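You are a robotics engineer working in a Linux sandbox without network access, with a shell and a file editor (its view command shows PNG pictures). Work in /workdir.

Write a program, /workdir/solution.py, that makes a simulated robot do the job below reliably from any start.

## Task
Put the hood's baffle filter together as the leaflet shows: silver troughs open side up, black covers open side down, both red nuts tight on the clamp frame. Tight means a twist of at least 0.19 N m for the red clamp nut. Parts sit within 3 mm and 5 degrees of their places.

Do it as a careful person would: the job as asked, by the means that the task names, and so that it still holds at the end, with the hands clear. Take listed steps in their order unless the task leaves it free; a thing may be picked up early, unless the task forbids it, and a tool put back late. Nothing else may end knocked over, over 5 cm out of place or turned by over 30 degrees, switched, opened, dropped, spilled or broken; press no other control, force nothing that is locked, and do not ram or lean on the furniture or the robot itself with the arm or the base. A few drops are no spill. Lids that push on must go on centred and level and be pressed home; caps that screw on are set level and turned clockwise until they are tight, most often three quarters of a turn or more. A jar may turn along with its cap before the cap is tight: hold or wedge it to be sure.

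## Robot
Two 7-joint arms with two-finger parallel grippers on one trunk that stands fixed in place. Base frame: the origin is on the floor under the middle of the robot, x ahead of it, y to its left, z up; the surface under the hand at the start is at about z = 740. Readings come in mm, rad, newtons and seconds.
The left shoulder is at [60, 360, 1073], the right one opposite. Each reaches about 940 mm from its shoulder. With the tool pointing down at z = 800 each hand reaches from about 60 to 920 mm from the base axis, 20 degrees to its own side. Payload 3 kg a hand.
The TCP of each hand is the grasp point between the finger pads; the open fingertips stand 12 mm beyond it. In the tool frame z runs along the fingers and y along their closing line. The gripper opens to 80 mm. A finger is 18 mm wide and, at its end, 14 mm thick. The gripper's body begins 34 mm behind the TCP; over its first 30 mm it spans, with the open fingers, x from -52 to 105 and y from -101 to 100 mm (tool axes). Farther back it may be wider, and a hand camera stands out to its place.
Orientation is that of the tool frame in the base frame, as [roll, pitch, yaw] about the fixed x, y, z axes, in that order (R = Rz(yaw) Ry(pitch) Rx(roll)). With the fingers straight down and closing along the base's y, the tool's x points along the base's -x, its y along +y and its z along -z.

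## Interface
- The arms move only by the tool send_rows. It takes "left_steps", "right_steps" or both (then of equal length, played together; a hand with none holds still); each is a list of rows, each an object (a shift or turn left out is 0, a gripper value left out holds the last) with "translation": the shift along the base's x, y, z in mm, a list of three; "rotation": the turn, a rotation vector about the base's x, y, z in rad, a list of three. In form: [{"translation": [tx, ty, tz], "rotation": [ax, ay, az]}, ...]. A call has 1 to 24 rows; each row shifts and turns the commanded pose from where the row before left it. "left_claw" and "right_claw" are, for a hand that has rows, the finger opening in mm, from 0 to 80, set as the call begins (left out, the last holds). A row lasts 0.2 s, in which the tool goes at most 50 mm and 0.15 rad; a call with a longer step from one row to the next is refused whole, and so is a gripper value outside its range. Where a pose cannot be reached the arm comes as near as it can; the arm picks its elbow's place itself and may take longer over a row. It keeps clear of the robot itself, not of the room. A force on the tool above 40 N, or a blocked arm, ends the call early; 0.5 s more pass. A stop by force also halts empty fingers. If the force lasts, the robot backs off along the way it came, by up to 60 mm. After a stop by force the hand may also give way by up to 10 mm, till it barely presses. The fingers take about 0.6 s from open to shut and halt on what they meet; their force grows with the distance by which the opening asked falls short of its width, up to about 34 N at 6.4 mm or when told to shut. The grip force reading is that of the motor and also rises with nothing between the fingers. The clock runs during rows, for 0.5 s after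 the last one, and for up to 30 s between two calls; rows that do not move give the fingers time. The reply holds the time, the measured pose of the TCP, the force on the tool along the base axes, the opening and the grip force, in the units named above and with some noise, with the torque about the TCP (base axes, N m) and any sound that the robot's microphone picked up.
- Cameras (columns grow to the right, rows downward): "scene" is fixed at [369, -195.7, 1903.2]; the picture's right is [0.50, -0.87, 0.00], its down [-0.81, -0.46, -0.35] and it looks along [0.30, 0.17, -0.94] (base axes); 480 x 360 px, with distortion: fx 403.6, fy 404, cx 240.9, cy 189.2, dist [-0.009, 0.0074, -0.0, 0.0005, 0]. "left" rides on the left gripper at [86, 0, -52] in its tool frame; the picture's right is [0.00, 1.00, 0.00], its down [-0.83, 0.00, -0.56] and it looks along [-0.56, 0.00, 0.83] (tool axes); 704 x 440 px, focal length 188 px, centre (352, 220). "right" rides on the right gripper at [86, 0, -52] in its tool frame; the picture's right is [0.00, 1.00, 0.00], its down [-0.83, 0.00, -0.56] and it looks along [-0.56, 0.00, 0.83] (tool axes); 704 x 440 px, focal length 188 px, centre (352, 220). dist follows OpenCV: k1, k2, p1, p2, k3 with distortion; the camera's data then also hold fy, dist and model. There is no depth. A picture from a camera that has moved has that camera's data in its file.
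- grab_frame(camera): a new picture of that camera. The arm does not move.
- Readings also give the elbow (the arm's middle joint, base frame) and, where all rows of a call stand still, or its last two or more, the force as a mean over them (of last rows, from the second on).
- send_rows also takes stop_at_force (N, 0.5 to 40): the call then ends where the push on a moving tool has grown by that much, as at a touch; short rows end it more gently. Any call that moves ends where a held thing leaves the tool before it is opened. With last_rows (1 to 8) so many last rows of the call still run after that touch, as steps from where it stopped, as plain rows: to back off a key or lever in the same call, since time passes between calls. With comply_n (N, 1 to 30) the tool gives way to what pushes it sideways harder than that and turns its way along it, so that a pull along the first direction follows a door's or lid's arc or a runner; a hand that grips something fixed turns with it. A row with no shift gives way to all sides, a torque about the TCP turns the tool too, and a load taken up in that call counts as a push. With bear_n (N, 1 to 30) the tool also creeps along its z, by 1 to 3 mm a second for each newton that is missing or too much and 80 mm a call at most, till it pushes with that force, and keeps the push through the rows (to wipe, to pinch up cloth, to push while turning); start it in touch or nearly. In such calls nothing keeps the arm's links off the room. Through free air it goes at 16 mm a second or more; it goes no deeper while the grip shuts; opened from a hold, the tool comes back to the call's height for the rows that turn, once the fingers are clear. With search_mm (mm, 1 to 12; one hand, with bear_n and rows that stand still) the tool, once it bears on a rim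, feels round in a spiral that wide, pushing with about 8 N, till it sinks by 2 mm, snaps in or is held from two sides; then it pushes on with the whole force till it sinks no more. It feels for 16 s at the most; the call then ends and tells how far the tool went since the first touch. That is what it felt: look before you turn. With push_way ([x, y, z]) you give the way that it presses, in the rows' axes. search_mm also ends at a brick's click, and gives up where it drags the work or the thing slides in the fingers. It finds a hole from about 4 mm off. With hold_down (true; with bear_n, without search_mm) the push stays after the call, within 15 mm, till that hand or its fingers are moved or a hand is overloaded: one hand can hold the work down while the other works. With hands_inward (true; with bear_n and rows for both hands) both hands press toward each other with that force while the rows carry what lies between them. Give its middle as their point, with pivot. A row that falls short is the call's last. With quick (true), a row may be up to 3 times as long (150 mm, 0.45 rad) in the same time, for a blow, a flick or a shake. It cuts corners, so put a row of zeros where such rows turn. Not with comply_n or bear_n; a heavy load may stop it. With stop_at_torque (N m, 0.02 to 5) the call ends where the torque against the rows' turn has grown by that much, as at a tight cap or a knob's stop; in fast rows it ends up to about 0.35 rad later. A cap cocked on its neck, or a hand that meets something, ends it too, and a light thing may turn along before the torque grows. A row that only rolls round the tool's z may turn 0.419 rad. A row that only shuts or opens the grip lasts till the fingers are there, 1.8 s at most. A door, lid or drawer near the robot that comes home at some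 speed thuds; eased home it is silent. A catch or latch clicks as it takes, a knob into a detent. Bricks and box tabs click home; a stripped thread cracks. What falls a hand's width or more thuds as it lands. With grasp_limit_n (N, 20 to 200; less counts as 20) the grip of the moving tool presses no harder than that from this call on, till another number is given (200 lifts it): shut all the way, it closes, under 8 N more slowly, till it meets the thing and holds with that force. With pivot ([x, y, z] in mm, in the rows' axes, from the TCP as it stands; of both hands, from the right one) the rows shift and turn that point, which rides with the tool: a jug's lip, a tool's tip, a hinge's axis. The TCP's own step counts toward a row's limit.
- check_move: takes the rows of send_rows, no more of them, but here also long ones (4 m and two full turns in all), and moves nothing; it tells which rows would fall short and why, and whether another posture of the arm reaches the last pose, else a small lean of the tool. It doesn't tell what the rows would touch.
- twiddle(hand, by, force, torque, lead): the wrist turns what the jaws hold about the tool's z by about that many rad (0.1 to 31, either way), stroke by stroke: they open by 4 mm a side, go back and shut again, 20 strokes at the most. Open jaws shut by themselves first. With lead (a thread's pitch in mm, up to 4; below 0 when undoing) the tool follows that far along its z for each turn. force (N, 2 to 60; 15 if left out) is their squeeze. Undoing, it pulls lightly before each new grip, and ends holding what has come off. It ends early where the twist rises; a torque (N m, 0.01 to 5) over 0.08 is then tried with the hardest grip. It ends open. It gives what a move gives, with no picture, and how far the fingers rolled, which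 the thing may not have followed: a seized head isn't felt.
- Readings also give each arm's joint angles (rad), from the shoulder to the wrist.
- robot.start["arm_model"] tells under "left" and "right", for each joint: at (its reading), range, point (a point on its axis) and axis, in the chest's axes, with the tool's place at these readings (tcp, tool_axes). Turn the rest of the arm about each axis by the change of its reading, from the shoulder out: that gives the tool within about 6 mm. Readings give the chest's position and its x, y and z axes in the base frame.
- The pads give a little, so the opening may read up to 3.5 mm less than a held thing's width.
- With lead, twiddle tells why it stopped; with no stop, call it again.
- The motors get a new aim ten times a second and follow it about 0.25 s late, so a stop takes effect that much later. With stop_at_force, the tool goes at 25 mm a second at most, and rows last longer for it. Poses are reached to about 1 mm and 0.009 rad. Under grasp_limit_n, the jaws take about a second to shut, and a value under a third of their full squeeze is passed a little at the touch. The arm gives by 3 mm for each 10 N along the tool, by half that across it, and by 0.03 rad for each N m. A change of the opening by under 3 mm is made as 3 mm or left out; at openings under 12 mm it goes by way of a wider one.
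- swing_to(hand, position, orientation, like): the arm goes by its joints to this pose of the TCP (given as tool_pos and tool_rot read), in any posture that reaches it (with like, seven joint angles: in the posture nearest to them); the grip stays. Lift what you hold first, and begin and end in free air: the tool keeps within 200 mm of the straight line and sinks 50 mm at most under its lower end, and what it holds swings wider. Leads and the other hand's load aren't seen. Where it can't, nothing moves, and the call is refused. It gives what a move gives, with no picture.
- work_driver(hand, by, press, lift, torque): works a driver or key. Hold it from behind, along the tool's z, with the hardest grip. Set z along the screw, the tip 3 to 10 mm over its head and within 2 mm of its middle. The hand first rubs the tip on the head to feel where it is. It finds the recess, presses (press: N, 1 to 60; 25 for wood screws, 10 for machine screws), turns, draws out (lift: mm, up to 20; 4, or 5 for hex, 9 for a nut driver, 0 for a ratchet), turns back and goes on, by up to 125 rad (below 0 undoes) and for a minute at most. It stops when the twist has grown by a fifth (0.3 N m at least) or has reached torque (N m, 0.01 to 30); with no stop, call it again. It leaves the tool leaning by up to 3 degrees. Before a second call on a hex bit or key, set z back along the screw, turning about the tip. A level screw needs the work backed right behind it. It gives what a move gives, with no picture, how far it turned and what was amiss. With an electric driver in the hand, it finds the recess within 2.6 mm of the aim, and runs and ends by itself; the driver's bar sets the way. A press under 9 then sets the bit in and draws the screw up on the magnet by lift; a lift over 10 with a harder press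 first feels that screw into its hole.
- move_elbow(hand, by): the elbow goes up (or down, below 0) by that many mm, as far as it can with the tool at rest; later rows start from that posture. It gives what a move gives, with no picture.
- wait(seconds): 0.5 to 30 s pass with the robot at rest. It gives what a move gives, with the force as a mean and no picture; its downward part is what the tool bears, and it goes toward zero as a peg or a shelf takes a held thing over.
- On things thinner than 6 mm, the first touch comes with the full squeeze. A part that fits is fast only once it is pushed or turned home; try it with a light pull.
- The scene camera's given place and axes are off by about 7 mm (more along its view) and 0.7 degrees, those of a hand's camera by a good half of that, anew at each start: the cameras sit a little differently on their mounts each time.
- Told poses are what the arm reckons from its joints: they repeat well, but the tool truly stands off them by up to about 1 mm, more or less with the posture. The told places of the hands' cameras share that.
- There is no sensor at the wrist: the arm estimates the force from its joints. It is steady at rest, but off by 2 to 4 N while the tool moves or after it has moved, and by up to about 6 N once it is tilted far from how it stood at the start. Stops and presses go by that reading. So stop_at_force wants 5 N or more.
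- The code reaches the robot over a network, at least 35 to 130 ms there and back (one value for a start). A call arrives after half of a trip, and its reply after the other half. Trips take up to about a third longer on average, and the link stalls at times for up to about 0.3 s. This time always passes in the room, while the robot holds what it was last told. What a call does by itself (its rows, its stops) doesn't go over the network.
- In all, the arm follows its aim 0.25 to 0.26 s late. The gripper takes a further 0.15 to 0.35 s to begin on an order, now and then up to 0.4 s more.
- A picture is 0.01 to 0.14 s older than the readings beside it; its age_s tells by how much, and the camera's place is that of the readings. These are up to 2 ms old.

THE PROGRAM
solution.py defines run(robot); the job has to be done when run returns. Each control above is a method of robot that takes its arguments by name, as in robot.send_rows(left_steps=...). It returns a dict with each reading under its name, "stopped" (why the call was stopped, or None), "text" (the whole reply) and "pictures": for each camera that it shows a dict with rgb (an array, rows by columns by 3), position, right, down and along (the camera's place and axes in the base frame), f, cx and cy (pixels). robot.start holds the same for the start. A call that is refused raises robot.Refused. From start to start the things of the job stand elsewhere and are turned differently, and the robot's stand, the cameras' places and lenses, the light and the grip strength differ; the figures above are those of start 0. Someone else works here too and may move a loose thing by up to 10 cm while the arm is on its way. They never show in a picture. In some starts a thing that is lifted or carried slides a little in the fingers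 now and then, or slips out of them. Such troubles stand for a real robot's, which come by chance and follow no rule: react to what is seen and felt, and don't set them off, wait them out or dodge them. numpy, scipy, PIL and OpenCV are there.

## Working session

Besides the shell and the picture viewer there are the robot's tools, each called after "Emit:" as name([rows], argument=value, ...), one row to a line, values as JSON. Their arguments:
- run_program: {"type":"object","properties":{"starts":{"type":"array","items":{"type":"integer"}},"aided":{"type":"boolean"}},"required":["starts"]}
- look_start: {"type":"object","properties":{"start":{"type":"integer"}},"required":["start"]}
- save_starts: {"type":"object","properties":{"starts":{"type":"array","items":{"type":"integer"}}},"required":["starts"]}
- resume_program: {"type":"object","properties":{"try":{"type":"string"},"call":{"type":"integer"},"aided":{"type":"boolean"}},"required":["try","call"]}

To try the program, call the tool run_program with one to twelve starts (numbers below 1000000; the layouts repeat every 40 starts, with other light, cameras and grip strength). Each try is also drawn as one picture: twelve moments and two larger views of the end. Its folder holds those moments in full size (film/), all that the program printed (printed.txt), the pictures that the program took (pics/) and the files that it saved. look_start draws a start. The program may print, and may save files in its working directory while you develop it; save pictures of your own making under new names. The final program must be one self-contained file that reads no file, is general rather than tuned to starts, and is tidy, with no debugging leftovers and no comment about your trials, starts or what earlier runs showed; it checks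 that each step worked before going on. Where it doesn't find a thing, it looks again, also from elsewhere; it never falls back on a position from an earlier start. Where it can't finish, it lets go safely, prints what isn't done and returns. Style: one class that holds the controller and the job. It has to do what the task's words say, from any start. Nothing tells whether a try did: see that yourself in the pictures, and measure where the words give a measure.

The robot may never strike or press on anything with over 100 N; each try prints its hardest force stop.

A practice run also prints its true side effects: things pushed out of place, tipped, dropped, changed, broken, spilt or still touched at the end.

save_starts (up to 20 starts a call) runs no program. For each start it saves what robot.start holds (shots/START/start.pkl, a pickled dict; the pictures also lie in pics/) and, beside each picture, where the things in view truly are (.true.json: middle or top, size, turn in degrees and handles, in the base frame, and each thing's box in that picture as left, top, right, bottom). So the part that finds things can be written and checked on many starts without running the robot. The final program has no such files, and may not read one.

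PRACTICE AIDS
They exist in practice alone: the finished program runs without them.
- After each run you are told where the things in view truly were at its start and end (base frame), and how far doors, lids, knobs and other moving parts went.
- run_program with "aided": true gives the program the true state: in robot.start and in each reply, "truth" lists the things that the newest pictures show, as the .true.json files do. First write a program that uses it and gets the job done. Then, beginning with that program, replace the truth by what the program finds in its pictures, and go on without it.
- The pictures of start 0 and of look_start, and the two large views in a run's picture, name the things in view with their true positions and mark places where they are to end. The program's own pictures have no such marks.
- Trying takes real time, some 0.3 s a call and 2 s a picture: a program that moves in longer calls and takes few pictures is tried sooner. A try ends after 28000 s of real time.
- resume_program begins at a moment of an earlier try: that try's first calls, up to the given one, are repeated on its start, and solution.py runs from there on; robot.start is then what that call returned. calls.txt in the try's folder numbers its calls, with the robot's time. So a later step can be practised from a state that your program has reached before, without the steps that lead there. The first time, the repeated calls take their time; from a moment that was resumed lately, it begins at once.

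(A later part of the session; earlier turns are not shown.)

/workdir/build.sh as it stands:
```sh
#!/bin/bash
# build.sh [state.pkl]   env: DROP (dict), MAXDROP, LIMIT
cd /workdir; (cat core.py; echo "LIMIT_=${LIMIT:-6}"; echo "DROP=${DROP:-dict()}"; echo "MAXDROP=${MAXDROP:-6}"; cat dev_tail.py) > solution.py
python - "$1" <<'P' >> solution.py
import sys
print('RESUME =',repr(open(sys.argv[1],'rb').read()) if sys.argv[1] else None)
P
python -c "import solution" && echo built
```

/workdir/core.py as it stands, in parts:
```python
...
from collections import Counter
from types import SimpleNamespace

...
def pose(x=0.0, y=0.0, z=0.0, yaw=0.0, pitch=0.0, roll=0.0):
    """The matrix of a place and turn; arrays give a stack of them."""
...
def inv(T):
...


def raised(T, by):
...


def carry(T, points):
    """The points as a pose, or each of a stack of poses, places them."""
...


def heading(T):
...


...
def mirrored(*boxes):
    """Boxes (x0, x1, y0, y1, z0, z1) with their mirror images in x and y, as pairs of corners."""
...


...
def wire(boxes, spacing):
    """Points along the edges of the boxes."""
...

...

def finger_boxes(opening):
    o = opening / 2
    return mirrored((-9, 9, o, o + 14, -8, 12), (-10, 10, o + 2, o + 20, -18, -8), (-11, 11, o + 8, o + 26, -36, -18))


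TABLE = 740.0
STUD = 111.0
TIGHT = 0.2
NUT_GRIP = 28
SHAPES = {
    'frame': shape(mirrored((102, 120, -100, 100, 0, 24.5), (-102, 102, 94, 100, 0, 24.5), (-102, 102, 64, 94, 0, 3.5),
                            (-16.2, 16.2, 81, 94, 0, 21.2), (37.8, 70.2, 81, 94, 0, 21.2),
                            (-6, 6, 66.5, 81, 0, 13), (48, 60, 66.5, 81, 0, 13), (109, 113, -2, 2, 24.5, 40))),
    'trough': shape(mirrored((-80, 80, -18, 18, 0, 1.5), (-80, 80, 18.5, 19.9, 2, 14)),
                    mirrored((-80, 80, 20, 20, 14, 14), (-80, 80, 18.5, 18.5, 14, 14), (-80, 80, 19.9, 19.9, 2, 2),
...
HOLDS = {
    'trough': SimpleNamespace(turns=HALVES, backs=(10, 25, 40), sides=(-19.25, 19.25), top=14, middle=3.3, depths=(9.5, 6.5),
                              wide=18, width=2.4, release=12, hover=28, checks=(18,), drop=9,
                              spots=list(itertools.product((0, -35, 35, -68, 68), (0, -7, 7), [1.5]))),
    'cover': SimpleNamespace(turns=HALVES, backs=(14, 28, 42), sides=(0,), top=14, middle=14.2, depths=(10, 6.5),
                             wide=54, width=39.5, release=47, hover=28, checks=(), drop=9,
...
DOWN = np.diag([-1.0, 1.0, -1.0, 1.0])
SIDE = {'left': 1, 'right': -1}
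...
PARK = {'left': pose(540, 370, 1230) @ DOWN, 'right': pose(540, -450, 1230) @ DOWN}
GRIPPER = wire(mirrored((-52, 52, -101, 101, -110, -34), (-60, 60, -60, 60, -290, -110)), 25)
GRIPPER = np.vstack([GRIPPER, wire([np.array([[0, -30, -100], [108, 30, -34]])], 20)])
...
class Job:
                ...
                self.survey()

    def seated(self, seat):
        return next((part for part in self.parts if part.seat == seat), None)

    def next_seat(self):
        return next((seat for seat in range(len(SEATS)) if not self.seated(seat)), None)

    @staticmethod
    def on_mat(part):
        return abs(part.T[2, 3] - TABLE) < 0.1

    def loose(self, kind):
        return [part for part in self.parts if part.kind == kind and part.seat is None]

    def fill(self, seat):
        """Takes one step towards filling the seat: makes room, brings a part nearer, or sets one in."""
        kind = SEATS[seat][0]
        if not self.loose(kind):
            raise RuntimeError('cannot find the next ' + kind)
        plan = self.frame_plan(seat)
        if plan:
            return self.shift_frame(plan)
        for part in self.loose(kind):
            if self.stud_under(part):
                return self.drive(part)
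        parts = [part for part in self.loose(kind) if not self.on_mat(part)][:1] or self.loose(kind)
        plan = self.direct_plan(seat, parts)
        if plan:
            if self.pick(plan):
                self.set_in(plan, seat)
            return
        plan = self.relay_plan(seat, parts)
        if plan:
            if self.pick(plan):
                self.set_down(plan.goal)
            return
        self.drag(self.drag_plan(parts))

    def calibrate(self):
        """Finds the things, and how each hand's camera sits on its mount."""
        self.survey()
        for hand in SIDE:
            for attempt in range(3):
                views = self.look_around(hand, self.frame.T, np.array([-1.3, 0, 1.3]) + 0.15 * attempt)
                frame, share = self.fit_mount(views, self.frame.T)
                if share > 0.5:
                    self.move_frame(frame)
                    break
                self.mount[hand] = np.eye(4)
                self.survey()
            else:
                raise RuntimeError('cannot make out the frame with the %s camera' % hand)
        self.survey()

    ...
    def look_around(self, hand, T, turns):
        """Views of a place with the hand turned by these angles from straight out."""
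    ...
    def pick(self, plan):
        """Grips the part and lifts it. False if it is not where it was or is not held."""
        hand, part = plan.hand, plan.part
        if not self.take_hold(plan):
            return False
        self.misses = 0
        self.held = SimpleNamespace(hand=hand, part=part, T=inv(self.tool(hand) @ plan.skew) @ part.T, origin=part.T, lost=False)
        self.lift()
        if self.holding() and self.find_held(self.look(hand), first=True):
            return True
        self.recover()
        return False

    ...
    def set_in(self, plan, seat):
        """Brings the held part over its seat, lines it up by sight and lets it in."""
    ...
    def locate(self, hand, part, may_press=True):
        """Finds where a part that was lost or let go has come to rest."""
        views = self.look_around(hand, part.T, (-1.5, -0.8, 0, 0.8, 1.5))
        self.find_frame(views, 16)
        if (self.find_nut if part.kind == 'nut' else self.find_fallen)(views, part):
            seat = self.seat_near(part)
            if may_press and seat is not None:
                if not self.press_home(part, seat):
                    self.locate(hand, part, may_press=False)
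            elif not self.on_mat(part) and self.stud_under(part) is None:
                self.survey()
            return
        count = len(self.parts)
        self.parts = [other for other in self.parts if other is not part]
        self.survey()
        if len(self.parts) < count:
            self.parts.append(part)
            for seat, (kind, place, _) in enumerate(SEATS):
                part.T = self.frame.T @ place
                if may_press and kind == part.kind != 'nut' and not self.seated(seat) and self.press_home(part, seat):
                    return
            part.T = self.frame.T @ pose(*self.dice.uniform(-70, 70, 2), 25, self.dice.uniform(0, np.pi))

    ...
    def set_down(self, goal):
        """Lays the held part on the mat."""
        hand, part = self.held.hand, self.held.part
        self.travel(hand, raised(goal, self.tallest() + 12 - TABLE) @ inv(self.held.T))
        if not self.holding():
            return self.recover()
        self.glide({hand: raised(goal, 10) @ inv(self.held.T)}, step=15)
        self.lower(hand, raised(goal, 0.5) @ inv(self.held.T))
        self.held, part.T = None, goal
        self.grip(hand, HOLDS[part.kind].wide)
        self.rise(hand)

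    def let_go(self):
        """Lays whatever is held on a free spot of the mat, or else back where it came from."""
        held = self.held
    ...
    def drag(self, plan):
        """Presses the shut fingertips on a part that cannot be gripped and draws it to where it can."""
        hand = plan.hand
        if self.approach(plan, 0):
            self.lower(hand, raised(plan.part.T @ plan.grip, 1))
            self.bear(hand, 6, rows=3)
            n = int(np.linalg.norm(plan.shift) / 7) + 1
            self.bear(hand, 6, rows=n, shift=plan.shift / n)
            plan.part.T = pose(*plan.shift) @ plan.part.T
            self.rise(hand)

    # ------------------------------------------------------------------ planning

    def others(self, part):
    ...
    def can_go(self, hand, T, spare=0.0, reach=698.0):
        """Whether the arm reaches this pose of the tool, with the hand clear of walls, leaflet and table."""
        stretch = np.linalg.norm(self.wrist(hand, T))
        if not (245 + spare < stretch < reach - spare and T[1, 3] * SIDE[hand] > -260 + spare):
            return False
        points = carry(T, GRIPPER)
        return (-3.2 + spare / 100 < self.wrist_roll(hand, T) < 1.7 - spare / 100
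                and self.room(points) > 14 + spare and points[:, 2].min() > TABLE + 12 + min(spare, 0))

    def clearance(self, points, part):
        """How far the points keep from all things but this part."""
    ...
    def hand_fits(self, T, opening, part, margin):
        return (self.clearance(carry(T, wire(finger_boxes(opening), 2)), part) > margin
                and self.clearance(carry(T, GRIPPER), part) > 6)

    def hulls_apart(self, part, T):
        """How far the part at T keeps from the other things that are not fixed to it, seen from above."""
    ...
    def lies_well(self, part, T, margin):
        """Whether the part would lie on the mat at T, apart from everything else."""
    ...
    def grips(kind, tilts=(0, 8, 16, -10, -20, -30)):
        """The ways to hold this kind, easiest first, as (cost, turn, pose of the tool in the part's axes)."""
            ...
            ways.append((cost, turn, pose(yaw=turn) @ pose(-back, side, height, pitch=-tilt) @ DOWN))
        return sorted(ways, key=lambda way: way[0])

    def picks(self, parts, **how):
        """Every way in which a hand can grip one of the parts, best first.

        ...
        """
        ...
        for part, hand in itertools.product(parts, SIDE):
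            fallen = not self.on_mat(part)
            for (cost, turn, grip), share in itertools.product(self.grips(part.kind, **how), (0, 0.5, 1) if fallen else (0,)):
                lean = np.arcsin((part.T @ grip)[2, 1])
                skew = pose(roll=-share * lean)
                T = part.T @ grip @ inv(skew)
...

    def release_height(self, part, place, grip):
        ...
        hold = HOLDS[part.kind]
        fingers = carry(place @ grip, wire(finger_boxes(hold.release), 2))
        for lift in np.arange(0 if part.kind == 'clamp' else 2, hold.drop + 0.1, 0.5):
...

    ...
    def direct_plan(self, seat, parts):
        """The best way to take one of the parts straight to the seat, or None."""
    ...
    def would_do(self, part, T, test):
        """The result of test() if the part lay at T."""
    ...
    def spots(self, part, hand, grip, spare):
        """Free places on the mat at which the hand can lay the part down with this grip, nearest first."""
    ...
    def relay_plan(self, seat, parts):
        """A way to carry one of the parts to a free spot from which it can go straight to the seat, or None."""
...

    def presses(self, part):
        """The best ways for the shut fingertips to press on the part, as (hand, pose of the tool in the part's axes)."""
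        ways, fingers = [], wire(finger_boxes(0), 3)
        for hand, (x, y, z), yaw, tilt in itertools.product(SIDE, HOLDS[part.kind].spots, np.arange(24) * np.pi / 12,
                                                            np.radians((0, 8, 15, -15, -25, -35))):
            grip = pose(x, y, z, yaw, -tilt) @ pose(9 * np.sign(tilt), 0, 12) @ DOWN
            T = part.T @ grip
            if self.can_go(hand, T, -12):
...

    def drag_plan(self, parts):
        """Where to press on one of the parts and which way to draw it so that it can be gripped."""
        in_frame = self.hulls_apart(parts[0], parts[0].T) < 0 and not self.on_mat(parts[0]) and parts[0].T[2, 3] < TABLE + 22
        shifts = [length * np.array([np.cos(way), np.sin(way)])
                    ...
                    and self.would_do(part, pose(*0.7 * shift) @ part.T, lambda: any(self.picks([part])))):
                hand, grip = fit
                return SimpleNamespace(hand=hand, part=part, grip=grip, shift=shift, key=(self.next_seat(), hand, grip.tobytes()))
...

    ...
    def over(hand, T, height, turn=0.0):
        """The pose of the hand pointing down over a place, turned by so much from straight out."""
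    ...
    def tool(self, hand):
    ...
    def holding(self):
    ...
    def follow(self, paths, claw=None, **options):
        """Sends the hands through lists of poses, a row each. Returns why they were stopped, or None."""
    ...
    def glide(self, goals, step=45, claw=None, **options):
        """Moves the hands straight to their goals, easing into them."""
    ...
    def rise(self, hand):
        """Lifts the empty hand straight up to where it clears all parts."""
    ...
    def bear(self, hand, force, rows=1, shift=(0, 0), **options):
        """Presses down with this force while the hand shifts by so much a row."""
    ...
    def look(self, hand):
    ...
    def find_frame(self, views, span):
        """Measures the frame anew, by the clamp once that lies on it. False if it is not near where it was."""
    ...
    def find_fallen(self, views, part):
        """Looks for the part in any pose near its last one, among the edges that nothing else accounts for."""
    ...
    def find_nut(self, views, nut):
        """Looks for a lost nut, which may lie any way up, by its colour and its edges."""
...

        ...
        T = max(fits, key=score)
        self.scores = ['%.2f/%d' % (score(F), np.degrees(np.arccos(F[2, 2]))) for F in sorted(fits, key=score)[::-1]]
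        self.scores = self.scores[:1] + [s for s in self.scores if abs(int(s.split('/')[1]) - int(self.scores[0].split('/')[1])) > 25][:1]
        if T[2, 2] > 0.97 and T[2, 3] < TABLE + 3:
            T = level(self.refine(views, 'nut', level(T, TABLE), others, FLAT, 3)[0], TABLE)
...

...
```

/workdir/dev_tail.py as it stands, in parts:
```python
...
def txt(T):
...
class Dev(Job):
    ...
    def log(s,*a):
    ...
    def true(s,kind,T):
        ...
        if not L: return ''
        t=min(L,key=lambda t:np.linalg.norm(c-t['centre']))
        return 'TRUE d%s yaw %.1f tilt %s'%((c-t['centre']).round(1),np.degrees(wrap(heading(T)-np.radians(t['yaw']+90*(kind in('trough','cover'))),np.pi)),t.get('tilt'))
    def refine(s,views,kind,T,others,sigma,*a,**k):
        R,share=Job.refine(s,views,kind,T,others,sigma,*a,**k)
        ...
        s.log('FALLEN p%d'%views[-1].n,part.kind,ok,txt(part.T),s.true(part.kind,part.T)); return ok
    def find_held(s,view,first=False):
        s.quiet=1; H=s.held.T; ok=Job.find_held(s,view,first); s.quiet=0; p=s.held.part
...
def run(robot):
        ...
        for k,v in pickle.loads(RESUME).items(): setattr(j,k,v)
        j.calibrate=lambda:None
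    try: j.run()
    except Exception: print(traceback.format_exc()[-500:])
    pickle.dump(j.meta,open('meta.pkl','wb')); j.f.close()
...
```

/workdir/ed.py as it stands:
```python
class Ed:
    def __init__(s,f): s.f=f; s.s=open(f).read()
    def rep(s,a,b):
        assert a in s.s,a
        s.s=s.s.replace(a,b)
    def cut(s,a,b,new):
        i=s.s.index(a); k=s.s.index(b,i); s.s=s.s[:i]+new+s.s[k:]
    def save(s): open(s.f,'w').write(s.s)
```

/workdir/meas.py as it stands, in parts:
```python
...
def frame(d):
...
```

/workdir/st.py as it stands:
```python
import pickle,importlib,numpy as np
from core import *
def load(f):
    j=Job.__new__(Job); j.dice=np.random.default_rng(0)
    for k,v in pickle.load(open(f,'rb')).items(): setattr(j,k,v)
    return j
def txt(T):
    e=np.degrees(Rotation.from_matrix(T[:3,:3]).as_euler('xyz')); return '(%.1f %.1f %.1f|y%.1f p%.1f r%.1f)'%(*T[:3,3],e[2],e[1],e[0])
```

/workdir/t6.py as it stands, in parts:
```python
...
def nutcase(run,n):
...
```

```bash
cd /workdir && python - <<'P'
from ed import Ed
e=Ed('core.py')
e.cut("        self.scores = ['%.2f","        if T[2, 2] > 0.97","")
e.rep("points[:, 2].min() > TABLE + 12 + min(spare, 0))","points[:, 2].min() > TABLE + 5)")
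e.rep("""        return (self.clearance(carry(T, wire(finger_boxes(opening), 2)), part) > margin
                and self.clearance(carry(T, GRIPPER), part) > 6)
""","""        fingers = carry(T, wire(finger_boxes(opening), 2))
        return (fingers[:, 2].min() > TABLE + 0.5 and self.clearance(fingers, part) > margin
                and self.clearance(carry(T, GRIPPER), part) > 6)
""")
e.rep("""    def loose(self, kind):""","""    @staticmethod
    def tipped(part):
        return part.kind == 'nut' and part.T[2, 2] < 0.87

    def loose(self, kind):""")
e.cut("        plan = self.direct_plan(seat, parts)\n        if plan:","    def calibrate","""        plan = not self.tipped(parts[0]) and self.direct_plan(seat, parts)
        if plan:
            if self.pick(plan):
                self.set_in(plan, seat)
            return
        plan = self.righting_plan(parts[0]) if self.tipped(parts[0]) else self.relay_plan(seat, parts)
        if not plan:
            return self.drag(self.drag_plan(parts))
        if self.pick(plan):
            self.set_down(plan.goal)

""")
e.rep("""        if self.holding() and self.find_held(self.look(hand), first=True):""","""        if self.holding() and (self.tipped(part) or self.find_held(self.look(hand), first=True)):""")
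e.rep("""        self.held, part.T = None, goal
        self.grip(hand, HOLDS[part.kind].wide)
        self.rise(hand)
""","""        self.held, part.T = None, goal
        self.grip(hand, HOLDS[part.kind].wide)
        self.rise(hand)
        if part.kind == 'nut':
            self.locate(hand, part)
""")
e.rep("""    @staticmethod
    def grips(kind, tilts=(0, 8, 16, -10, -20, -30)):
        \"\"\"The ways to hold this kind, easiest first, as (cost, turn, pose of the tool in the part's axes).\"\"\"
        hold, ways = HOLDS[kind], []
""","""    def grips(self, part, tilts=(0, 8, 16, -10, -20, -30)):
        \"\"\"The ways to hold the part, as (cost, turn, pose of the tool in the part's axes).\"\"\"
        if self.tipped(part):
            return self.tipped_grips(part)
        hold, ways = HOLDS[part.kind], []
""")
e.rep("""        return sorted(ways, key=lambda way: way[0])

    def picks""","""        return ways

    def tipped_grips(self, nut):
        \"\"\"The ways to hold a tipped nut across its rim; those that can bring it nearer to upright cost less.\"\"\"
        ways, axis = [], nut.T[:3, 2]
        for turn, tilt, (x, z) in itertools.product(np.arange(24) * np.pi / 12, np.radians((22, 10, 0, -20, -38)),
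                                                    ((0, 4), (0, 8), (4, 10), (4, 11))):
            T = pose(*carry(nut.T, NUT_MIDDLE)[0], np.arctan2(axis[1], axis[0]) + turn, -tilt) @ DOWN @ pose(-x * np.sign(tilt), 0, -z)
            if abs(T[:3, 1] @ axis) < 0.3:
                grip = inv(nut.T) @ T
                ways.append((12 * self.best_lean(grip)[0] + z / 4 + 10 * abs(T[:3, 1] @ axis), turn, grip))
        return ways

    @staticmethod
    def best_lean(grip):
        \"\"\"The tool's lean that brings a nut in this grip nearest to upright, after how far off that leaves it.\"\"\"
        leans = np.radians((22, 10, 0, -20, -35, -48, -60))
        off = np.arccos(np.clip((pose(pitch=-leans) @ DOWN @ inv(grip))[:, 2, 2], -1, 1))
        return min(zip(np.maximum(off, 0.25) + 0.1 * abs(leans), leans))

    def picks""")
e.rep("self.grips(part.kind, **how)","self.grips(part, **how)")
e.rep("""    def presses(self, part):
        \"\"\"The best ways for the shut fingertips to press on the part, as (hand, pose of the tool in the part's axes).\"\"\"
        ways, fingers = [], wire(finger_boxes(0), 3)
        for hand, (x, y, z), yaw, tilt in itertools.product(SIDE, HOLDS[part.kind].spots, np.arange(24) * np.pi / 12,
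                                                            np.radians((0, 8, 15, -15, -25, -35))):
            grip = pose(x, y, z, yaw, -tilt) @ pose(9 * np.sign(tilt), 0, 12) @ DOWN
""","""    def righting_plan(self, nut):
        \"\"\"A way to take a tipped nut and to let it go low over the mat, turned towards upright, or None.\"\"\"
        for plan in itertools.islice(self.picks([nut]), 12):
            hand, lean = plan.hand, self.best_lean(plan.grip)[1]
            leaning = pose(pitch=-lean) @ DOWN
            height = TABLE + 7 - carry(leaning, np.vstack([GRIPPER, wire(finger_boxes(0), 20)]))[:, 2].min()
            for spot, turn in itertools.product(self.spots(nut, hand, raised(DOWN, 20), 30), (0, -0.7, 0.7)):
                T = self.over(hand, spot, height, turn) @ DOWN @ leaning
                T = raised(T, max(0, TABLE - carry(T @ inv(plan.grip), SHAPES['nut'].points)[:, 2].min()))
                if self.can_go(hand, T, 25) and self.hand_fits(T, HOLDS['nut'].wide, nut, 20):
                    plan.goal = T @ inv(plan.grip)
                    return plan
        return None

    def presses(self, part):
        \"\"\"The best ways for the shut fingertips to press on the part, as (hand, pose of the tool in the part's axes).\"\"\"
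        ways, fingers, base = [], wire(finger_boxes(0), 3), np.eye(4)
        if self.tipped(part):
            base = inv(part.T) @ pose(*carry(part.T, NUT_MIDDLE)[0, :2], carry(part.T, SHAPES['nut'].points)[:, 2].max() - 14.5)
        for hand, (x, y, z), yaw, tilt in itertools.product(SIDE, HOLDS[part.kind].spots, np.arange(24) * np.pi / 12,
                                                            np.radians((0, 8, 15, -15, -25, -35))):
            grip = base @ pose(x, y, z, yaw, -tilt) @ pose(9 * np.sign(tilt), 0, 12) @ DOWN
""")
e.rep("""NUT_GRIP = 28
""","""NUT_GRIP = 28
NUT_MIDDLE = np.array([[0, 0, 10.0]])
""")
e.rep("""        views = self.look_around(hand, part.T, (-1.5, -0.8, 0, 0.8, 1.5))
        self.find_frame(views, 16)
        if (self.find_nut if part.kind == 'nut' else self.find_fallen)(views, part):
""","""        for _ in range(2):
            before = part.T
            views = self.look_around(hand, before, (-1.5, -0.8, 0, 0.8, 1.5))
            self.find_frame(views, 16)
            found = self.find_nut(views, part) if part.kind == 'nut' else self.find_fallen(views, part)
            if self.on_mat(part) or np.linalg.norm((part.T - before)[:2, 3]) < 35:
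                break
        if found:
""")
e.rep("""            plan.part.T = pose(*plan.shift) @ plan.part.T
            self.rise(hand)
""","""            plan.part.T = pose(*plan.shift) @ plan.part.T
            self.rise(hand)
            if not self.on_mat(plan.part):
                self.locate(hand, plan.part)
""")
e.save()
e=Ed('dev_tail.py')
e.rep("    def find_held(s,view","""    def find_nut(s,views,part):
        s.quiet=1; ok=Job.find_nut(s,views,part); s.quiet=0
        s.log('FALLEN p%d'%views[-1].n,part.kind,ok,txt(part.T),'axis %.0f'%np.degrees(np.arccos(min(1,part.T[2,2]))),s.true(part.kind,part.T)); return ok
    def find_held(s,view""")
e.rep("""        t=min(L,key=lambda t:np.linalg.norm(c-t['centre']))
""","""        t=min(L,key=lambda t:np.linalg.norm(c-t['centre']))
        if t.get('tilt',0)>30: t={**t,'centre':[*t['centre'][:2],np.mean(t['foot_top_z'])]}
""")
e.rep("""        j.calibrate=lambda:None
""","""        j.calibrate=lambda:None
        if RELOC: j.calibrate=lambda:[j.locate(j.active or 'left',p) for p in j.parts if p.seat is None and not j.on_mat(p)]
""")
e.save()
P
sed -i 's/echo "MAXDROP=${MAXDROP:-6}";/echo "MAXDROP=${MAXDROP:-6}"; echo "RELOC=${RELOC:-0}";/' build.sh
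cat > t8.py <<'P'
from t6 import *
import st
for run,n,sn in (('026_start19',442,442),('026_start19',716,716),('025_start4',376,388),('024_start11',599,599)):
    j,vs,m,ts=nutcase(run,n); S=L(f'runs/{run}/state{sn:04d}.pkl'); j.leaflet,j.mat,j.active=S['leaflet'],S['mat'],S['active']
    part=min([p for p in j.parts if p.kind=='nut' and p.seat is None],key=lambda p:np.linalg.norm(p.T[:2,3]-vs[0].tool[:2,3])+100*j.on_mat(p))
    j.find_nut(vs,part); print(run,n,txt(part.T),(inv(j.frame.T)@part.T)[:3,3].round())
    t0=time.time(); p=j.righting_plan(part)
    if p: print(' ',p.hand,'pick',txt(part.T@p.grip@DOWN),'release',txt(p.goal@p.grip@DOWN),'axis %.0f'%np.degrees(np.arccos(p.goal[2,2])),'low',carry(p.goal,SHAPES['nut'].points)[:,2].min())
    else:
        try: p=j.drag_plan([part]); print('  drag',p.hand,txt(part.T@p.grip@DOWN),p.shift)
        except RuntimeError as e: print(e)
    print('  %.1fs'%(time.time()-t0))
P
python t8.py
```

```text
026_start19 442 (637.7 210.9 754.7|y-180.0 p0.4 r-179.3) [173.   4.  15.]
  left pick (637.8 210.8 755.5|y-29.0 p-22.0 r0.0) release (520.0 200.0 775.0|y-59.3 p60.0 r-0.0) axis 99 low 760.8837997913378
  0.6s
026_start19 716 (637.7 139.5 765.5|y96.9 p-61.1 r178.5) [75. 21. 25.]
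  drag left (636.9 148.2 786.1|y-15.0 p0.0 r0.0) [9.79717439e-15 1.60000000e+02]
  1.6s
025_start4 376 (664.7 3.1 760.0|y-96.0 p88.8 r-3.7) [-82.  59.  20.]
  drag right (664.3 -6.9 784.8|y30.0 p0.0 r0.0) [23.09698831  9.56708581]
  24.6s
024_start11 599 (449.7 7.0 754.7|y180.0 p0.3 r-179.5) [158.  29.  15.]
  right pick (449.7 6.9 755.5|y31.7 p-22.0 r-0.0) release (400.0 40.0 775.0|y89.7 p60.0 r0.0) axis 98 low 760.9262324127604
  0.5s
```

```bash
cd /workdir && python - <<'P'
from ed import Ed
e=Ed('core.py')
e.cut("        in_frame = self.hulls_apart(parts[0]","                hand, grip = fit","""        def squeeze(part, shift):
            return self.clearance(carry(pose(*shift) @ part.T, SHAPES[part.kind].points), part)

        sunk = not self.on_mat(parts[0]) and carry(parts[0].T, SHAPES[parts[0].kind].points)[:, 2].min() < TABLE + 22
        in_frame = sunk and self.hulls_apart(parts[0], parts[0].T) < 0
        shifts = [length * np.array([np.cos(way), np.sin(way)]) for length in ((12, 25, 40) if in_frame else (45, 70, 100, 130, 160))
                  for way in heading(self.frame.T) * in_frame + np.arange(16) * np.pi / 8]
        if in_frame:
            shifts.sort(key=lambda shift: min(squeeze(parts[0], share * shift) for share in (0.3, 0.7)) < squeeze(parts[0], (0, 0)) - 1)
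        options = [(part, self.presses(part)) for part in parts]
        for margin, (part, presses), shift in itertools.product((8, 0, -99), options, shifts):
            goal = pose(*shift) @ part.T
            fit = next((press for press in presses if self.can_go(press[0], goal @ press[1])), None)
            if (fit and all(self.lies_well(part, pose(*share * shift) @ part.T, margin) for share in (1, 0.7, 0.4))
                    and self.would_do(part, pose(*0.7 * shift) @ part.T, lambda: any(self.picks([part])))):
""")
e.save()
P
sed -i "s/j.find_nut(vs,part); print/j.find_nut(vs,part); print('frame yaw %.0f'%np.degrees(heading(j.frame.T))); print/" t8.py; python t8.py
```

```text
frame yaw 95
026_start19 442 (637.7 210.9 754.7|y-180.0 p0.4 r-179.3) [173.   4.  15.]
  left pick (637.8 210.8 755.5|y-29.0 p-22.0 r0.0) release (520.0 200.0 775.0|y-59.3 p60.0 r-0.0) axis 99 low 760.8837997913378
  0.6s
frame yaw 87
026_start19 716 (637.7 139.5 765.5|y96.9 p-61.1 r178.5) [75. 21. 25.]
cannot get at the next nut
  62.4s
frame yaw 92
025_start4 376 (664.7 3.1 760.0|y-96.0 p88.8 r-3.7) [-82.  59.  20.]
  drag right (664.3 -6.9 784.8|y30.0 p0.0 r0.0) [-37.47579108  13.98445863]
  47.5s
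frame yaw 157
024_start11 599 (449.7 7.0 754.7|y180.0 p0.3 r-179.5) [158.  29.  15.]
  right pick (449.7 6.9 755.5|y31.7 p-22.0 r-0.0) release (400.0 40.0 775.0|y89.7 p60.0 r0.0) axis 98 low 760.9262324127604
  0.5s
```

```bash
cd /workdir && python - <<'P'
from ed import Ed
e=Ed('core.py')
e.cut("        for turn, tilt, (x, z) in itertools.product(np.arange(24)","            if abs(T[:3, 1] @ axis) < 0.3:","""        for turn, tilt, x, z in itertools.product(np.arange(24) * np.pi / 12, np.radians((22, 10, 0, -20, -38)), (0, -4, 4), (4, 8, 10.5)):
            T = pose(*carry(nut.T, NUT_MIDDLE)[0], heading(self.frame.T) + turn, -tilt) @ DOWN @ pose(x, 0, -z)
""")
e.rep("z / 4 + 10 * abs(T[:3, 1] @ axis), turn, grip))","z / 4 + abs(x) / 8 + 10 * abs(T[:3, 1] @ axis), turn, grip))")
e.rep("""            fallen = not self.on_mat(part)
            for (cost, turn, grip), share in itertools.product(self.grips(part, **how), (0, 0.5, 1) if fallen else (0,)):
""","""            fallen = not self.on_mat(part)
            shares = (0, 0.5, 1) if fallen and not self.tipped(part) else (0,)
            for (cost, turn, grip), share in itertools.product(self.grips(part, **how), shares):
""")
e.rep("""def finger_boxes(opening):
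    o = opening / 2
    return mirrored((-9, 9, o, o + 14, -8, 12), (-10, 10, o + 2, o + 20, -18, -8), (-11, 11, o + 8, o + 26, -36, -18))
""","""def finger_boxes(opening):
    o = opening / 2
    return mirrored((-9, 9, o, o + 14, -8, 12), (-10, 10, o + 2, o + 20, -18, -8), (-11, 11, o + 8, o + 26, -36, -18))


@lru_cache
def finger_points(opening):
    return wire(finger_boxes(opening), 2)
""")
e.rep("from types import","from functools import lru_cache\nfrom types import")
e.rep("wire(finger_boxes(opening), 2))\n        return (fingers","finger_points(opening))\n        return (fingers")
e.rep("wire(finger_boxes(hold.release), 2)","finger_points(hold.release)")
e.rep("wire(finger_boxes(0), 20)","finger_points(0)")
e.rep("[], wire(finger_boxes(0), 3), np.eye(4)","[], finger_points(0), np.eye(4)")
e.save()
P
python t8.py
```

```text
frame yaw 95
026_start19 442 (637.7 210.9 754.7|y-180.0 p0.4 r-179.3) [173.   4.  15.]
  left pick (637.6 210.9 756.0|y-24.7 p-22.0 r0.0) release (520.0 200.0 775.0|y-59.3 p60.0 r-0.0) axis 99 low 760.6284472158711
  0.4s
frame yaw 87
026_start19 716 (637.7 139.5 765.5|y96.9 p-61.1 r178.5) [75. 21. 25.]
  drag left (636.9 148.2 786.1|y-15.0 p0.0 r0.0) [24.96821693 -1.26021559]
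  13.3s
frame yaw 92
025_start4 376 (664.7 3.1 760.0|y-96.0 p88.8 r-3.7) [-82.  59.  20.]
  drag right (664.3 -6.9 784.8|y30.0 p0.0 r0.0) [24.98421061  0.88838079]
  4.1s
frame yaw 157
024_start11 599 (449.7 7.0 754.7|y180.0 p0.3 r-179.5) [158.  29.  15.]
  right pick (449.6 6.8 756.0|y36.9 p-22.0 r0.0) release (400.0 40.0 775.0|y89.7 p60.0 r0.0) axis 98 low 760.6797170598857
  0.5s
```

```bash
cd /workdir && RELOC=1 LIMIT=12 ./build.sh runs/024_start11/state0599.pkl && python -c "
from st import *
j=load('runs/024_start11/state0599.pkl')
for p in j.parts: print(p.kind,p.seat,txt(p.T))"; tail -3 runs/024_start11/calls.txt | cut -c1-200
```

```text
built
clamp 7 (605.9 -27.8 765.0|y-23.2 p0.0 r0.0)
nut 8 (709.9 -87.5 767.3|y156.9 p-0.0 r-0.0)
nut None (449.5 7.2 734.3|y-113.3 p0.9 r-1.7)
trough 0 (680.8 -60.2 744.0|y-112.9 p0.0 r0.0)
trough 2 (581.6 -17.8 744.0|y67.0 p0.0 r0.0)
trough 1 (631.2 -38.2 744.0|y67.1 p0.0 r0.0)
trough 3 (531.7 3.8 744.0|y66.7 p0.0 r0.0)
cover 6 (606.5 -27.7 751.0|y67.1 p0.0 r0.0)
cover 4 (656.4 -48.9 751.0|y-113.0 p0.0 r0.0)
cover 5 (556.6 -6.6 751.0|y-113.2 p0.0 r0.0)
929 1446.7 s send_rows
930 1452.1 s send_rows
931 1453.7 s send_rows
```

Emit:
resume_program(try="024_start11", call=599, aided=true)

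```text
start 11: the program ran to its end; ended at 1166 s after 166 calls; force stops 1, the hardest at 40 N; side effects: none; picture: runs/034_start11/film.png
truly, at the start (base frame, mm): filter frame middle [601.0, -22.0, 760.0], turned 160.0 degrees; silver trough middle [506.0, 255.0, 747.0], turned -87.0 degrees; silver trough middle [638.0, 219.0, 747.0], turned -5.0 degrees; silver trough middle [725.0, 227.0, 747.0], turned -6.0 degrees; silver trough middle [798.0, 204.0, 747.0], turned -2.0 degrees; black cover middle [568.0, 366.0, 747.0], turned -76.0 degrees; black cover middle [701.0, 478.0, 747.0], turned -96.0 degrees; black cover middle [576.0, -289.0, 747.0], turned -178.0 degrees; clamp frame middle [767.0, -330.0, 756.0], turned -105.0 degrees; red clamp nut middle [446.0, -266.0, 747.0], turned 85.0 degrees; red clamp nut middle [511.0, -458.0, 747.0], turned -16.0 degrees
truly, at the end (base frame, mm): filter frame middle [601.0, -27.0, 760.0], turned 154.0 degrees; silver trough middle [675.0, -62.0, 751.0], turned 154.0 degrees; silver trough middle [626.0, -39.0, 751.0], turned -25.0 degrees; silver trough middle [577.0, -16.0, 751.0], turned -25.0 degrees; silver trough middle [528.0, 8.0, 751.0], turned -26.0 degrees; black cover middle [650.0, -50.0, 758.0], turned 155.0 degrees; black cover middle [602.0, -27.0, 758.0], turned 155.0 degrees; black cover middle [553.0, -4.0, 758.0], turned -25.0 degrees; clamp frame middle [601.0, -27.0, 781.0], turned 154.0 degrees; red clamp nut middle [501.0, 21.0, 776.0], turned 18.0 degrees; red clamp nut middle [701.0, -75.0, 776.0], turned -65.0 degrees
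The baffle filter is together and both nuts are tight.
t1166 calls 166 elbow 379 UNSEATED#24 down#33 UNSEATED#51
```

```bash
cd /workdir && python lg.py 034_start11 10 95; grep -n -B3 -A2 "limit at" runs/034_start11/log.txt | cut -c1-220
```

```text
#11 r7 (449.7 6.9 860.1|y129.1 p0.2 r-0.0) o 79.9 N0 F [-0.3,-0.4,0.1] {right_claw: 80}
p12 clamp (605.5 -27.7 765.1|y-23.2 p0.0 r0.1) s0.59 d[ 0.5 1.2 -0.1] yaw -0.2 tilt 0
FALLEN p12 nut True (449.7 7.0 754.8|y-180.0 p0.1 r-179.6) axis 180 d[ 0.7 1. -0.2] yaw -78.0 tilt 180
> survey
#13 t924 swing r0 (449.7 6.8 859.7|y129.1 p0.1 r-0.0) o 79.9 N0 F [0.6,-1.0,-0.1]
#14 r19 (540.3 -450.5 1229.9|y-0.0) o 79.9 N0 F [-1.2,0.0,0.5]
#15 l11 (661.9 238.0 1039.6|y66.5 p0.2 r-0.2) o 20.0 N0 F [1.6,0.6,0.9] {left_claw: 20,right_claw: 20}
#15 r11 (662.2 -237.3 1040.2|y-66.1 p-0.1 r-0.0) o 19.6 N0 F [-1.1,-0.9,0.3] {left_claw: 20,right_claw: 20}
#18 l20 (673.0 323.2 1039.7|y-73.4 p0.2 r-0.0) o 20.0 N0 F [1.8,1.0,0.6] {left_claw: 20,right_claw: 20}
#18 r20 (673.0 -323.1 1039.9|y73.7 p0.1 r-0.1) o 19.6 N0 F [-0.8,-0.2,0.6] {left_claw: 20,right_claw: 20}
#21 l11 (436.0 294.1 1039.4|y-1.3 p0.0 r-0.3) o 20.0 N0 F [1.0,-0.9,1.3] {left_claw: 20,right_claw: 20}
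#21 r11 (435.8 -293.7 1039.9|y1.6 p0.1 r0.2) o 19.6 N0 F [-0.6,-1.4,0.9] {left_claw: 20,right_claw: 20}
#24 l8 (541.0 371.8 1229.4|y0.3 p0.0 r-0.1) o 20.0 N0 F [0.8,-0.6,1.9]
#24 r8 (541.2 -451.1 1229.8|y-0.1 p0.2 r-0.2) o 19.6 N0 F [-1.1,-0.4,0.2]
mat [580,-605,223,1075] leaflet (955.0 88.0 740.0|y-2.0)
< UNSEATED
> pick left nut grip(0.2 0.1 -1.2|y-141.8 p21.7 r-179.7) at(449.7 7.0 754.8|y-180.0 p0.1 r-179.6) goal(398.8 0.2 774.7|y-106.7 p-51.1 r103.3)
> approach left nut
#25 l14 (450.1 8.9 856.4|y-37.4 p-22.0 r-0.5) o 37.1 N0 F [1.2,-0.3,1.8] {left_claw: 37}
p26 nut (449.9 6.2 754.3|y-180.0 p-0.0 r180.0) s0.86 d[ 0.9 0.2 -0.7] yaw -78.0 tilt 180
#27 l4 (450.5 8.9 791.9|y-37.6 p-21.6 r-0.0) o 37.1 N0 F [1.5,-0.8,1.6]
p28 nut (450.5 6.2 754.7|y-180.0 p-0.2 r180.0) s0.86 d[ 1.4 0.2 -0.3] yaw -78.0 tilt 180
#29 l4 (450.0 5.5 775.6|y-38.1 p-21.6 r0.0) o 37.1 N0 F [1.3,-0.3,0.3]
#30 l3 (450.5 6.3 775.7|y-38.2 p-21.6 r0.3) o 37.1 N0 F [1.3,0.5,1.5]
#31 l5 (450.0 5.8 756.1|y-38.2 p-21.6 r0.3) o 37.1 N0 F [1.8,0.5,1.3] {saf}
#32 l1 (450.0 5.8 756.1|y-38.2 p-21.6 r0.3) o 24.8 N32 F [1.6,0.5,1.2] {left_claw: 0}
#33 l7 (450.0 6.6 825.1|y-38.2 p-21.6 r0.3) o 24.8 N32 F [1.0,-0.5,1.0]
> set_down
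#34 l22 (399.6 2.2 843.3|y-5.1 p60.1 r1.3) o 24.8 N31 F [1.9,0.4,-1.5]
#35 l6 (399.8 1.9 784.7|y-5.1 p60.0 r1.3) o 24.8 N32 F [1.7,1.0,-1.0]
#36 l3 (400.1 1.6 780.6|y-5.4 p59.2 r0.9) o 24.8 N32 F [-0.2,1.5,1.6] {saf}
>> stopped in row 3 (left hand): the force on the tool changed by as much as was asked; the commanded pose now lies on the rows line,as far along as the tool got
#37 l1 (400.1 1.6 780.8|y-5.1 p59.3 r1.2) o 36.9 N0 F [0.3,1.1,1.6] {left_claw: 37}
#38 l8 (400.8 1.9 859.9|y-4.9 p59.7 r1.4) o 36.9 N0 F [0.9,2.1,-1.4]
> locate left
#39 l24 (398.1 -1.4 859.6|y-132.2 p0.7 r0.1) o 79.9 N0 F [1.2,0.3,1.1] {left_claw: 80}
#40 l2 (398.3 -1.1 859.6|y-132.5 p0.2 r0.2) o 79.9 N0 F [1.5,-0.1,1.3] {left_claw: 80}
#42 t976 swing l0 (398.0 -1.4 859.9|y-132.6 p0.3 r0.2) o 79.9 N0 F [1.1,0.1,0.2]
#43 l8 (398.9 0.8 859.6|y-92.3 p0.0 r-0.2) o 79.9 N0 F [1.6,0.7,1.6] {left_claw: 80}
#45 l8 (399.2 0.6 859.9|y-46.6 p-0.1 r-0.2) o 79.9 N0 F [1.2,-0.1,0.7] {left_claw: 80}
#47 l8 (399.0 0.8 859.6|y-1.0 p-0.3 r0.0) o 79.9 N0 F [1.2,-0.7,0.1] {left_claw: 80}
#49 t985 swing l0 (399.1 0.8 859.3|y-1.0 p-0.3 r0.0) o 79.9 N0 F [1.6,-1.1,0.0]
#50 l8 (399.2 0.3 860.3|y39.1 p0.0 r-0.2) o 79.9 N0 F [2.5,0.2,0.4] {left_claw: 80}
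p51 clamp (605.8 -28.2 765.2|y-23.1 p0.0 r0.1) s0.71 d[ 0.8 0.7 -0.1] yaw -0.1 tilt 0
FALLEN p51 nut True (421.8 0.5 740.0|y60.0) axis 0 d[0.8 0.5 0.5] yaw 3.0 tilt 0
< UNSEATED
> pick left nut grip(0.0 -0.0 14.5|y-112.5) at(421.8 0.5 740.0|y60.0)
> approach left nut
#52 l14 (422.6 0.1 854.5|y-52.4 p0.2 r-0.0) o 37.3 N0 F [0.8,0.1,1.1] {left_claw: 37}
p53 nut (421.8 0.4 740.0|y60.0) s0.89 d[0.8 0.4 0.5] yaw 3.0 tilt 0
#54 l4 (422.6 0.3 789.6|y-52.3 p0.2 r-0.0) o 37.3 N0 F [1.4,0.8,1.1]
p55 nut (421.9 0.4 740.0|y60.0) s0.87 d[0.9 0.4 0.5] yaw 3.0 tilt 0
#56 l4 (422.0 0.3 774.5|y-52.8 p-0.2 r0.2) o 37.3 N0 F [1.1,-0.2,-0.2]
#57 l6 (421.1 -0.2 754.8|y-52.8 p-0.2 r0.2) o 37.3 N0 F [2.6,-0.1,1.5] {saf}
#58 l1 (421.1 -0.1 754.8|y-52.8 p-0.2 r0.2) o 24.8 N32 F [2.6,-0.1,1.6] {left_claw: 0}
#59 l7 (421.1 0.2 823.3|y-52.8 p-0.2 r0.2) o 24.8 N32 F [0.9,0.2,1.5]
p60 held nut (422.3 -0.2 808.3|y60.0) s0.88 ch 0.9 d[ 1.3 -0.2 -0.2] yaw 3.0 tilt 0
> set_in left nut
#61 l5 (481.9 36.8 825.1|y-45.8 p-0.1 r0.1) o 24.8 N32 F [0.3,0.1,0.3]
p62 held nut (483.1 36.5 810.2|y67.0 p0.1 r0.1) s0.89 ch 0.1 d[ 1.1 0.5 -0.3] yaw 3.0 tilt 0
p62 clamp (605.8 -28.0 765.2|y-23.1) s0.80 d[ 0.8 1. -0.1] yaw -0.1 tilt 0
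#63 l4 (502.8 14.9 824.7|y-45.8 p-0.1 r0.1) o 24.8 N32 F [-0.3,1.2,0.7]
#64 l4 (503.6 15.6 799.3|y-45.8 p-0.1 r0.1) o 24.8 N32 F [1.4,0.1,0.6]
#65 l3 (502.7 14.8 799.7|y-45.7 p-0.2 r0.1) o 24.8 N32 F [1.2,0.1,0.4]
#66 l3 (502.8 14.7 799.7|y-45.8 p-0.2 r0.4) o 24.8 N32 F [1.0,0.8,-0.3]
#67 l3 (503.1 15.2 799.9|y-45.8 p-0.3 r0.4) o 24.8 N33 F [1.1,-0.2,0.4]
p68 held nut (503.5 15.4 785.2|y67.0 p-0.1 r-0.2) s0.92 ch 0.9 d[ 1.5 0.4 -0.3] yaw 3.0 tilt 0
p68 clamp (606.1 -28.1 764.9|y-23.1 p0.1 r0.0) s0.90 d[ 1.1 0.9 -0.3] yaw -0.1 tilt 0
#69 l3 (503.8 14.7 799.9|y-45.9 p0.0 r0.4) o 24.8 N32 F [0.7,1.1,1.0]
#70 l3 (504.2 14.8 799.7|y-45.7 p-0.2 r-0.1) o 24.8 N31 F [1.6,0.2,0.7]
p71 held nut (504.8 14.7 785.1|y67.1 p0.3 r0.1) s0.91 ch 0.4 d[0.8 0.7 0.6] yaw 3.1 tilt 0
p71 clamp (606.2 -28.2 765.1|y-23.1 p0.1 r0.0) s0.91 d[ 1.3 0.8 -0.2] yaw -0.1 tilt 0
> start_nut 9
#72 l3 (504.0 14.5 794.2|y-45.7 p-0.2 r-0.1) o 24.8 N32 F [1.6,1.1,0.7] {saf}
>> stopped in row 3 (left hand): the force on the tool changed by as much as was asked; the commanded pose now lies on the rows line,as far along as the tool got
#73 l5 (503.7 14.4 793.8|y-45.7 p-0.2 r-0.2) o 24.8 N32 F [0.1,1.8,4.5] {bear_n: 5}
#74 l1 (497.7 22.9 788.8|y-45.6 p-0.6 r0.5) o 24.7 N32 F [-1.9,-5.6,8.2] {bear_n: 5,search_mm: 4}
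>> the left tool went since the first touch: [-5.9,8.5,-5.0]
#75 l8 (498.2 24.1 788.2|y130.0 p0.7 r-0.3) o 24.7 N32 F [-0.2,0.4,4.2] {bear_n: 5}
> drive left
#76 l1 (498.2 24.1 788.2|y130.0 p0.7 r-0.2) o 36.7 N0 F [1.0,0.7,1.3] {left_claw: 37}
p77 nut (501.8 21.3 776.6|y157.0) s0.43 d[ 3.8 -2.7 3.1] yaw -79.0 tilt 0
p77 clamp (599.6 -20.8 765.3|y-24.5) s0.85 d[0.6 1.2 0. ] yaw 0.5 tilt 0
#78 l13 (498.9 25.9 787.5|y59.9 p0.0 r-0.8) o 36.7 N0 F [0.4,0.2,0.7]
#79 l3 (501.0 20.9 785.0|y59.4 p-0.2 r-0.3) o 36.7 N0 F [0.9,0.4,1.6]
#80 l3 (502.6 21.4 785.2|y59.8 p-0.2 r-0.0) o 36.7 N0 F [1.6,0.2,1.8]
#81 l3 (502.2 21.1 785.3|y59.6 p-0.1 r0.0) o 36.7 N0 F [1.5,0.5,0.6]
#82 l1 (501.1 21.5 785.3|y59.6 p-0.1 r0.0) o 25.2 N25 F [0.8,0.8,0.5] {grasp_limit_n: 28,left_claw: 0}
#83 l13 (501.0 20.5 784.2|y134.0 p-0.1 r-0.2) o 25.0 N26 F [0.1,-1.6,1.1]
#84 l1 (501.6 20.8 785.7|y134.0 p-0.1 r-0.1) o 37.1 N0 F [1.5,-0.2,0.6] {left_claw: 37}
STROKE 0 N25 tw 0.09
p85 nut (500.7 22.0 773.3|y157.0) s0.94 d[ 0.7 1. -0.2] yaw 27.0 tilt 0
p85 clamp (602.2 -23.0 765.3|y-24.3) s0.86 d[0.1 1. 0. ] yaw -0.3 tilt 0
#86 l13 (501.8 21.6 785.6|y60.0 p0.1 r0.1) o 37.1 N0 F [1.0,0.2,0.5]
#87 l1 (501.2 21.2 785.9|y59.6 p0.1 r0.3) o 24.8 N25 F [-1.4,1.3,2.1] {grasp_limit_n: 28,left_claw: 0}
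#88 l13 (500.9 21.1 784.9|y134.3 p-0.3 r-0.1) o 24.8 N24 F [-0.8,0.4,0.4]
#89 l1 (501.4 21.1 785.5|y134.3 p-0.3 r-0.1) o 36.7 N0 F [0.5,0.6,1.1] {left_claw: 37}
STROKE 0 N25 tw 0.07
p90 nut (500.3 21.7 772.4|y157.0) s0.90 d[ 0.3 0.7 -0.1] yaw -50.0 tilt 0
p90 clamp (602.2 -23.3 765.5|y-24.2) s0.87 d[0.2 0.7 0.2] yaw -0.2 tilt 0
#91 l13 (501.7 21.0 785.7|y60.4 p0.2 r0.2) o 36.7 N0 F [1.0,-0.5,1.2]
#92 l1 (501.3 21.2 785.6|y59.7 p0.2 r0.3) o 25.4 N25 F [0.7,0.6,1.1] {grasp_limit_n: 28,left_claw: 0}
#93 l13 (500.8 21.4 784.4|y134.2 p-0.4 r-0.0) o 25.4 N26 F [-2.7,2.0,1.5]
#94 l1 (501.7 20.7 785.8|y134.7 p-0.4 r-0.0) o 37.3 N0 F [0.8,0.6,1.5] {left_claw: 37}
STROKE 0 N25 tw 0.07
p95 nut (500.9 21.6 771.6|y157.0) s0.89 d[0.9 0.6 0.1] yaw 56.0 tilt 0
p95 clamp (602.7 -23.2 765.3|y-24.2) s0.86 d[0.7 0.8 0.1] yaw -0.2 tilt 0
```

View /workdir/runs/034_start11/film.png

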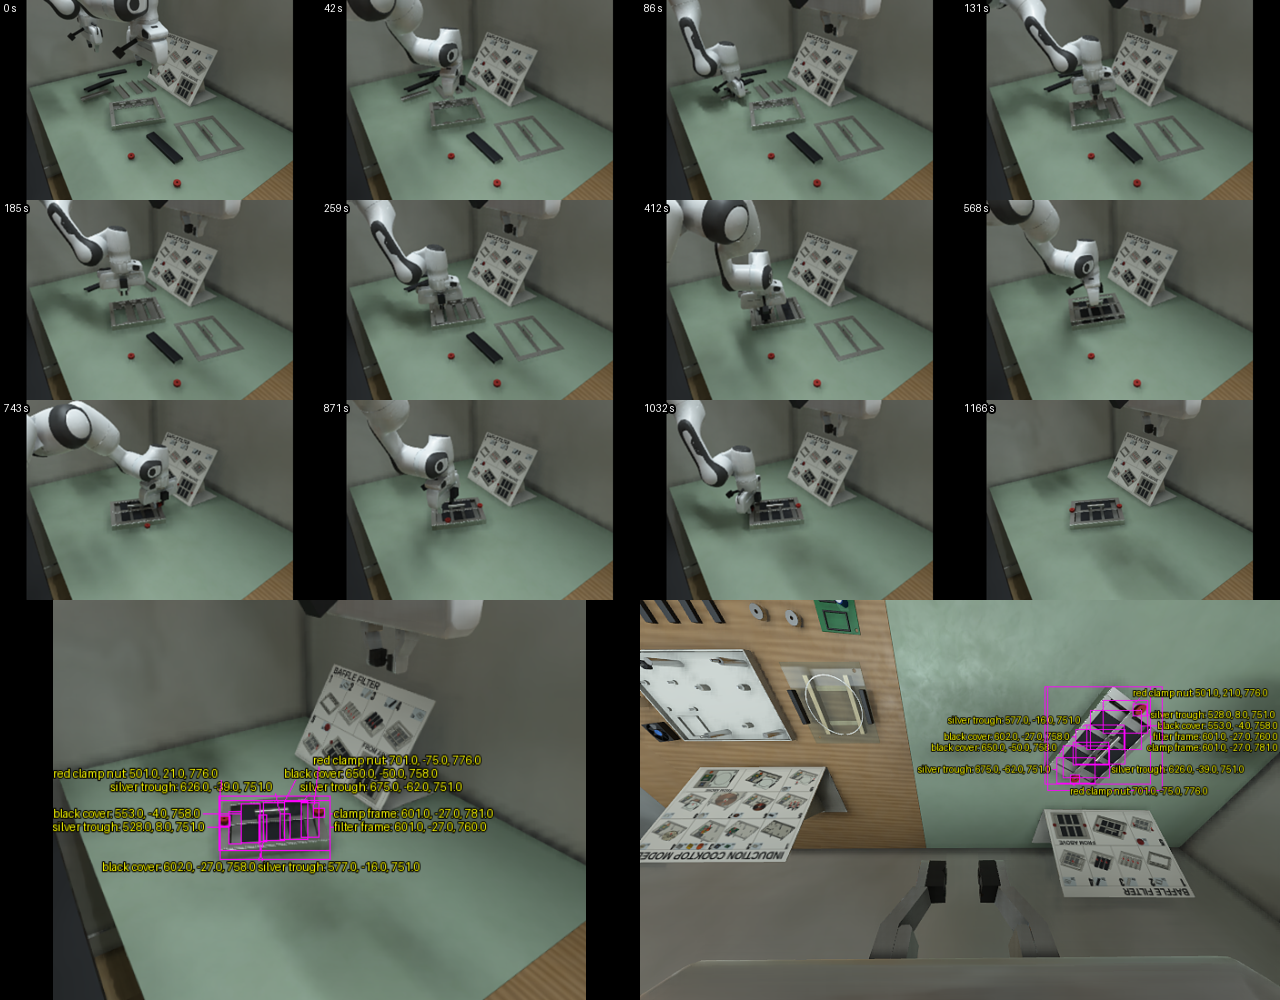

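```bash
cd /workdir && (cat core.py; cat <<'P'

def run(robot):
    j=Job(robot); j.mat=SimpleNamespace(left=600,right=-500,near=250,back=1100); j.leaflet=pose(1100,0,740)
    j.glide(PARK,claw=25)
    for lean in (22,30,-30,-38,-48,-60,-68):
        T=pose(340,-330,860,0,-np.radians(lean))@DOWN
        j.glide({'right':T}); 
        low=carry(T,np.vstack([GRIPPER,finger_points(25)]))[:,2].min()
        j.glide({'right':raised(T,TABLE+18-low)},step=15)
        st=j.follow({'right':[raised(j.aim['right'],-2*k) for k in range(1,23)]},stop_at_force=7)
        j.bear('right',5,rows=3)
        A=j.tool('right'); print(lean,'tcp z %.1f'%(A[2,3]-TABLE),'body %.1f fingers %.1f'%(carry(A,GRIPPER)[:,2].min()-TABLE,carry(A,finger_points(25))[:,2].min()-TABLE),j.state['right_contact_force'],j.state['right_wrist_torque'],[l for l in j.state['text'].split('\n') if 'lean' in l or 'arm' in l])
        j.glide({'right':raised(A,100)})
P
) > solution.py; python - <<'P'
import json,glob
for t in json.load(open(glob.glob('/workdir/shots/0/pics/*scene*.true.json')[0])): print(t if not isinstance(t,dict) else (t['name'],t.get('centre')))
P
```

```text
time_s
things
```

```bash
cd /workdir && python - <<'P'
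import json,glob
for t in json.load(open(glob.glob('/workdir/shots/0/pics/*scene*.true.json')[0]))['things']: print(t['name'],t.get('centre'))
P
```

```text
filter frame [686.0, 39.0, 760.0]
silver trough [508.0, 270.0, 747.0]
silver trough [485.0, 55.0, 747.0]
silver trough [660.0, 270.0, 747.0]
silver trough [790.0, 275.0, 747.0]
black cover [753.0, 438.0, 747.0]
black cover [777.0, 518.0, 747.0]
black cover [438.0, -274.0, 747.0]
clamp frame [734.0, -244.0, 756.0]
red clamp nut [541.0, -271.0, 747.0]
red clamp nut [715.0, -474.0, 747.0]
```

```bash
cd /workdir && sed -i 's/T=pose(340,-330,860,0,/T=pose(400,-480,860,0,/' solution.py && python -c "import solution"
```

```text
(no output)
```

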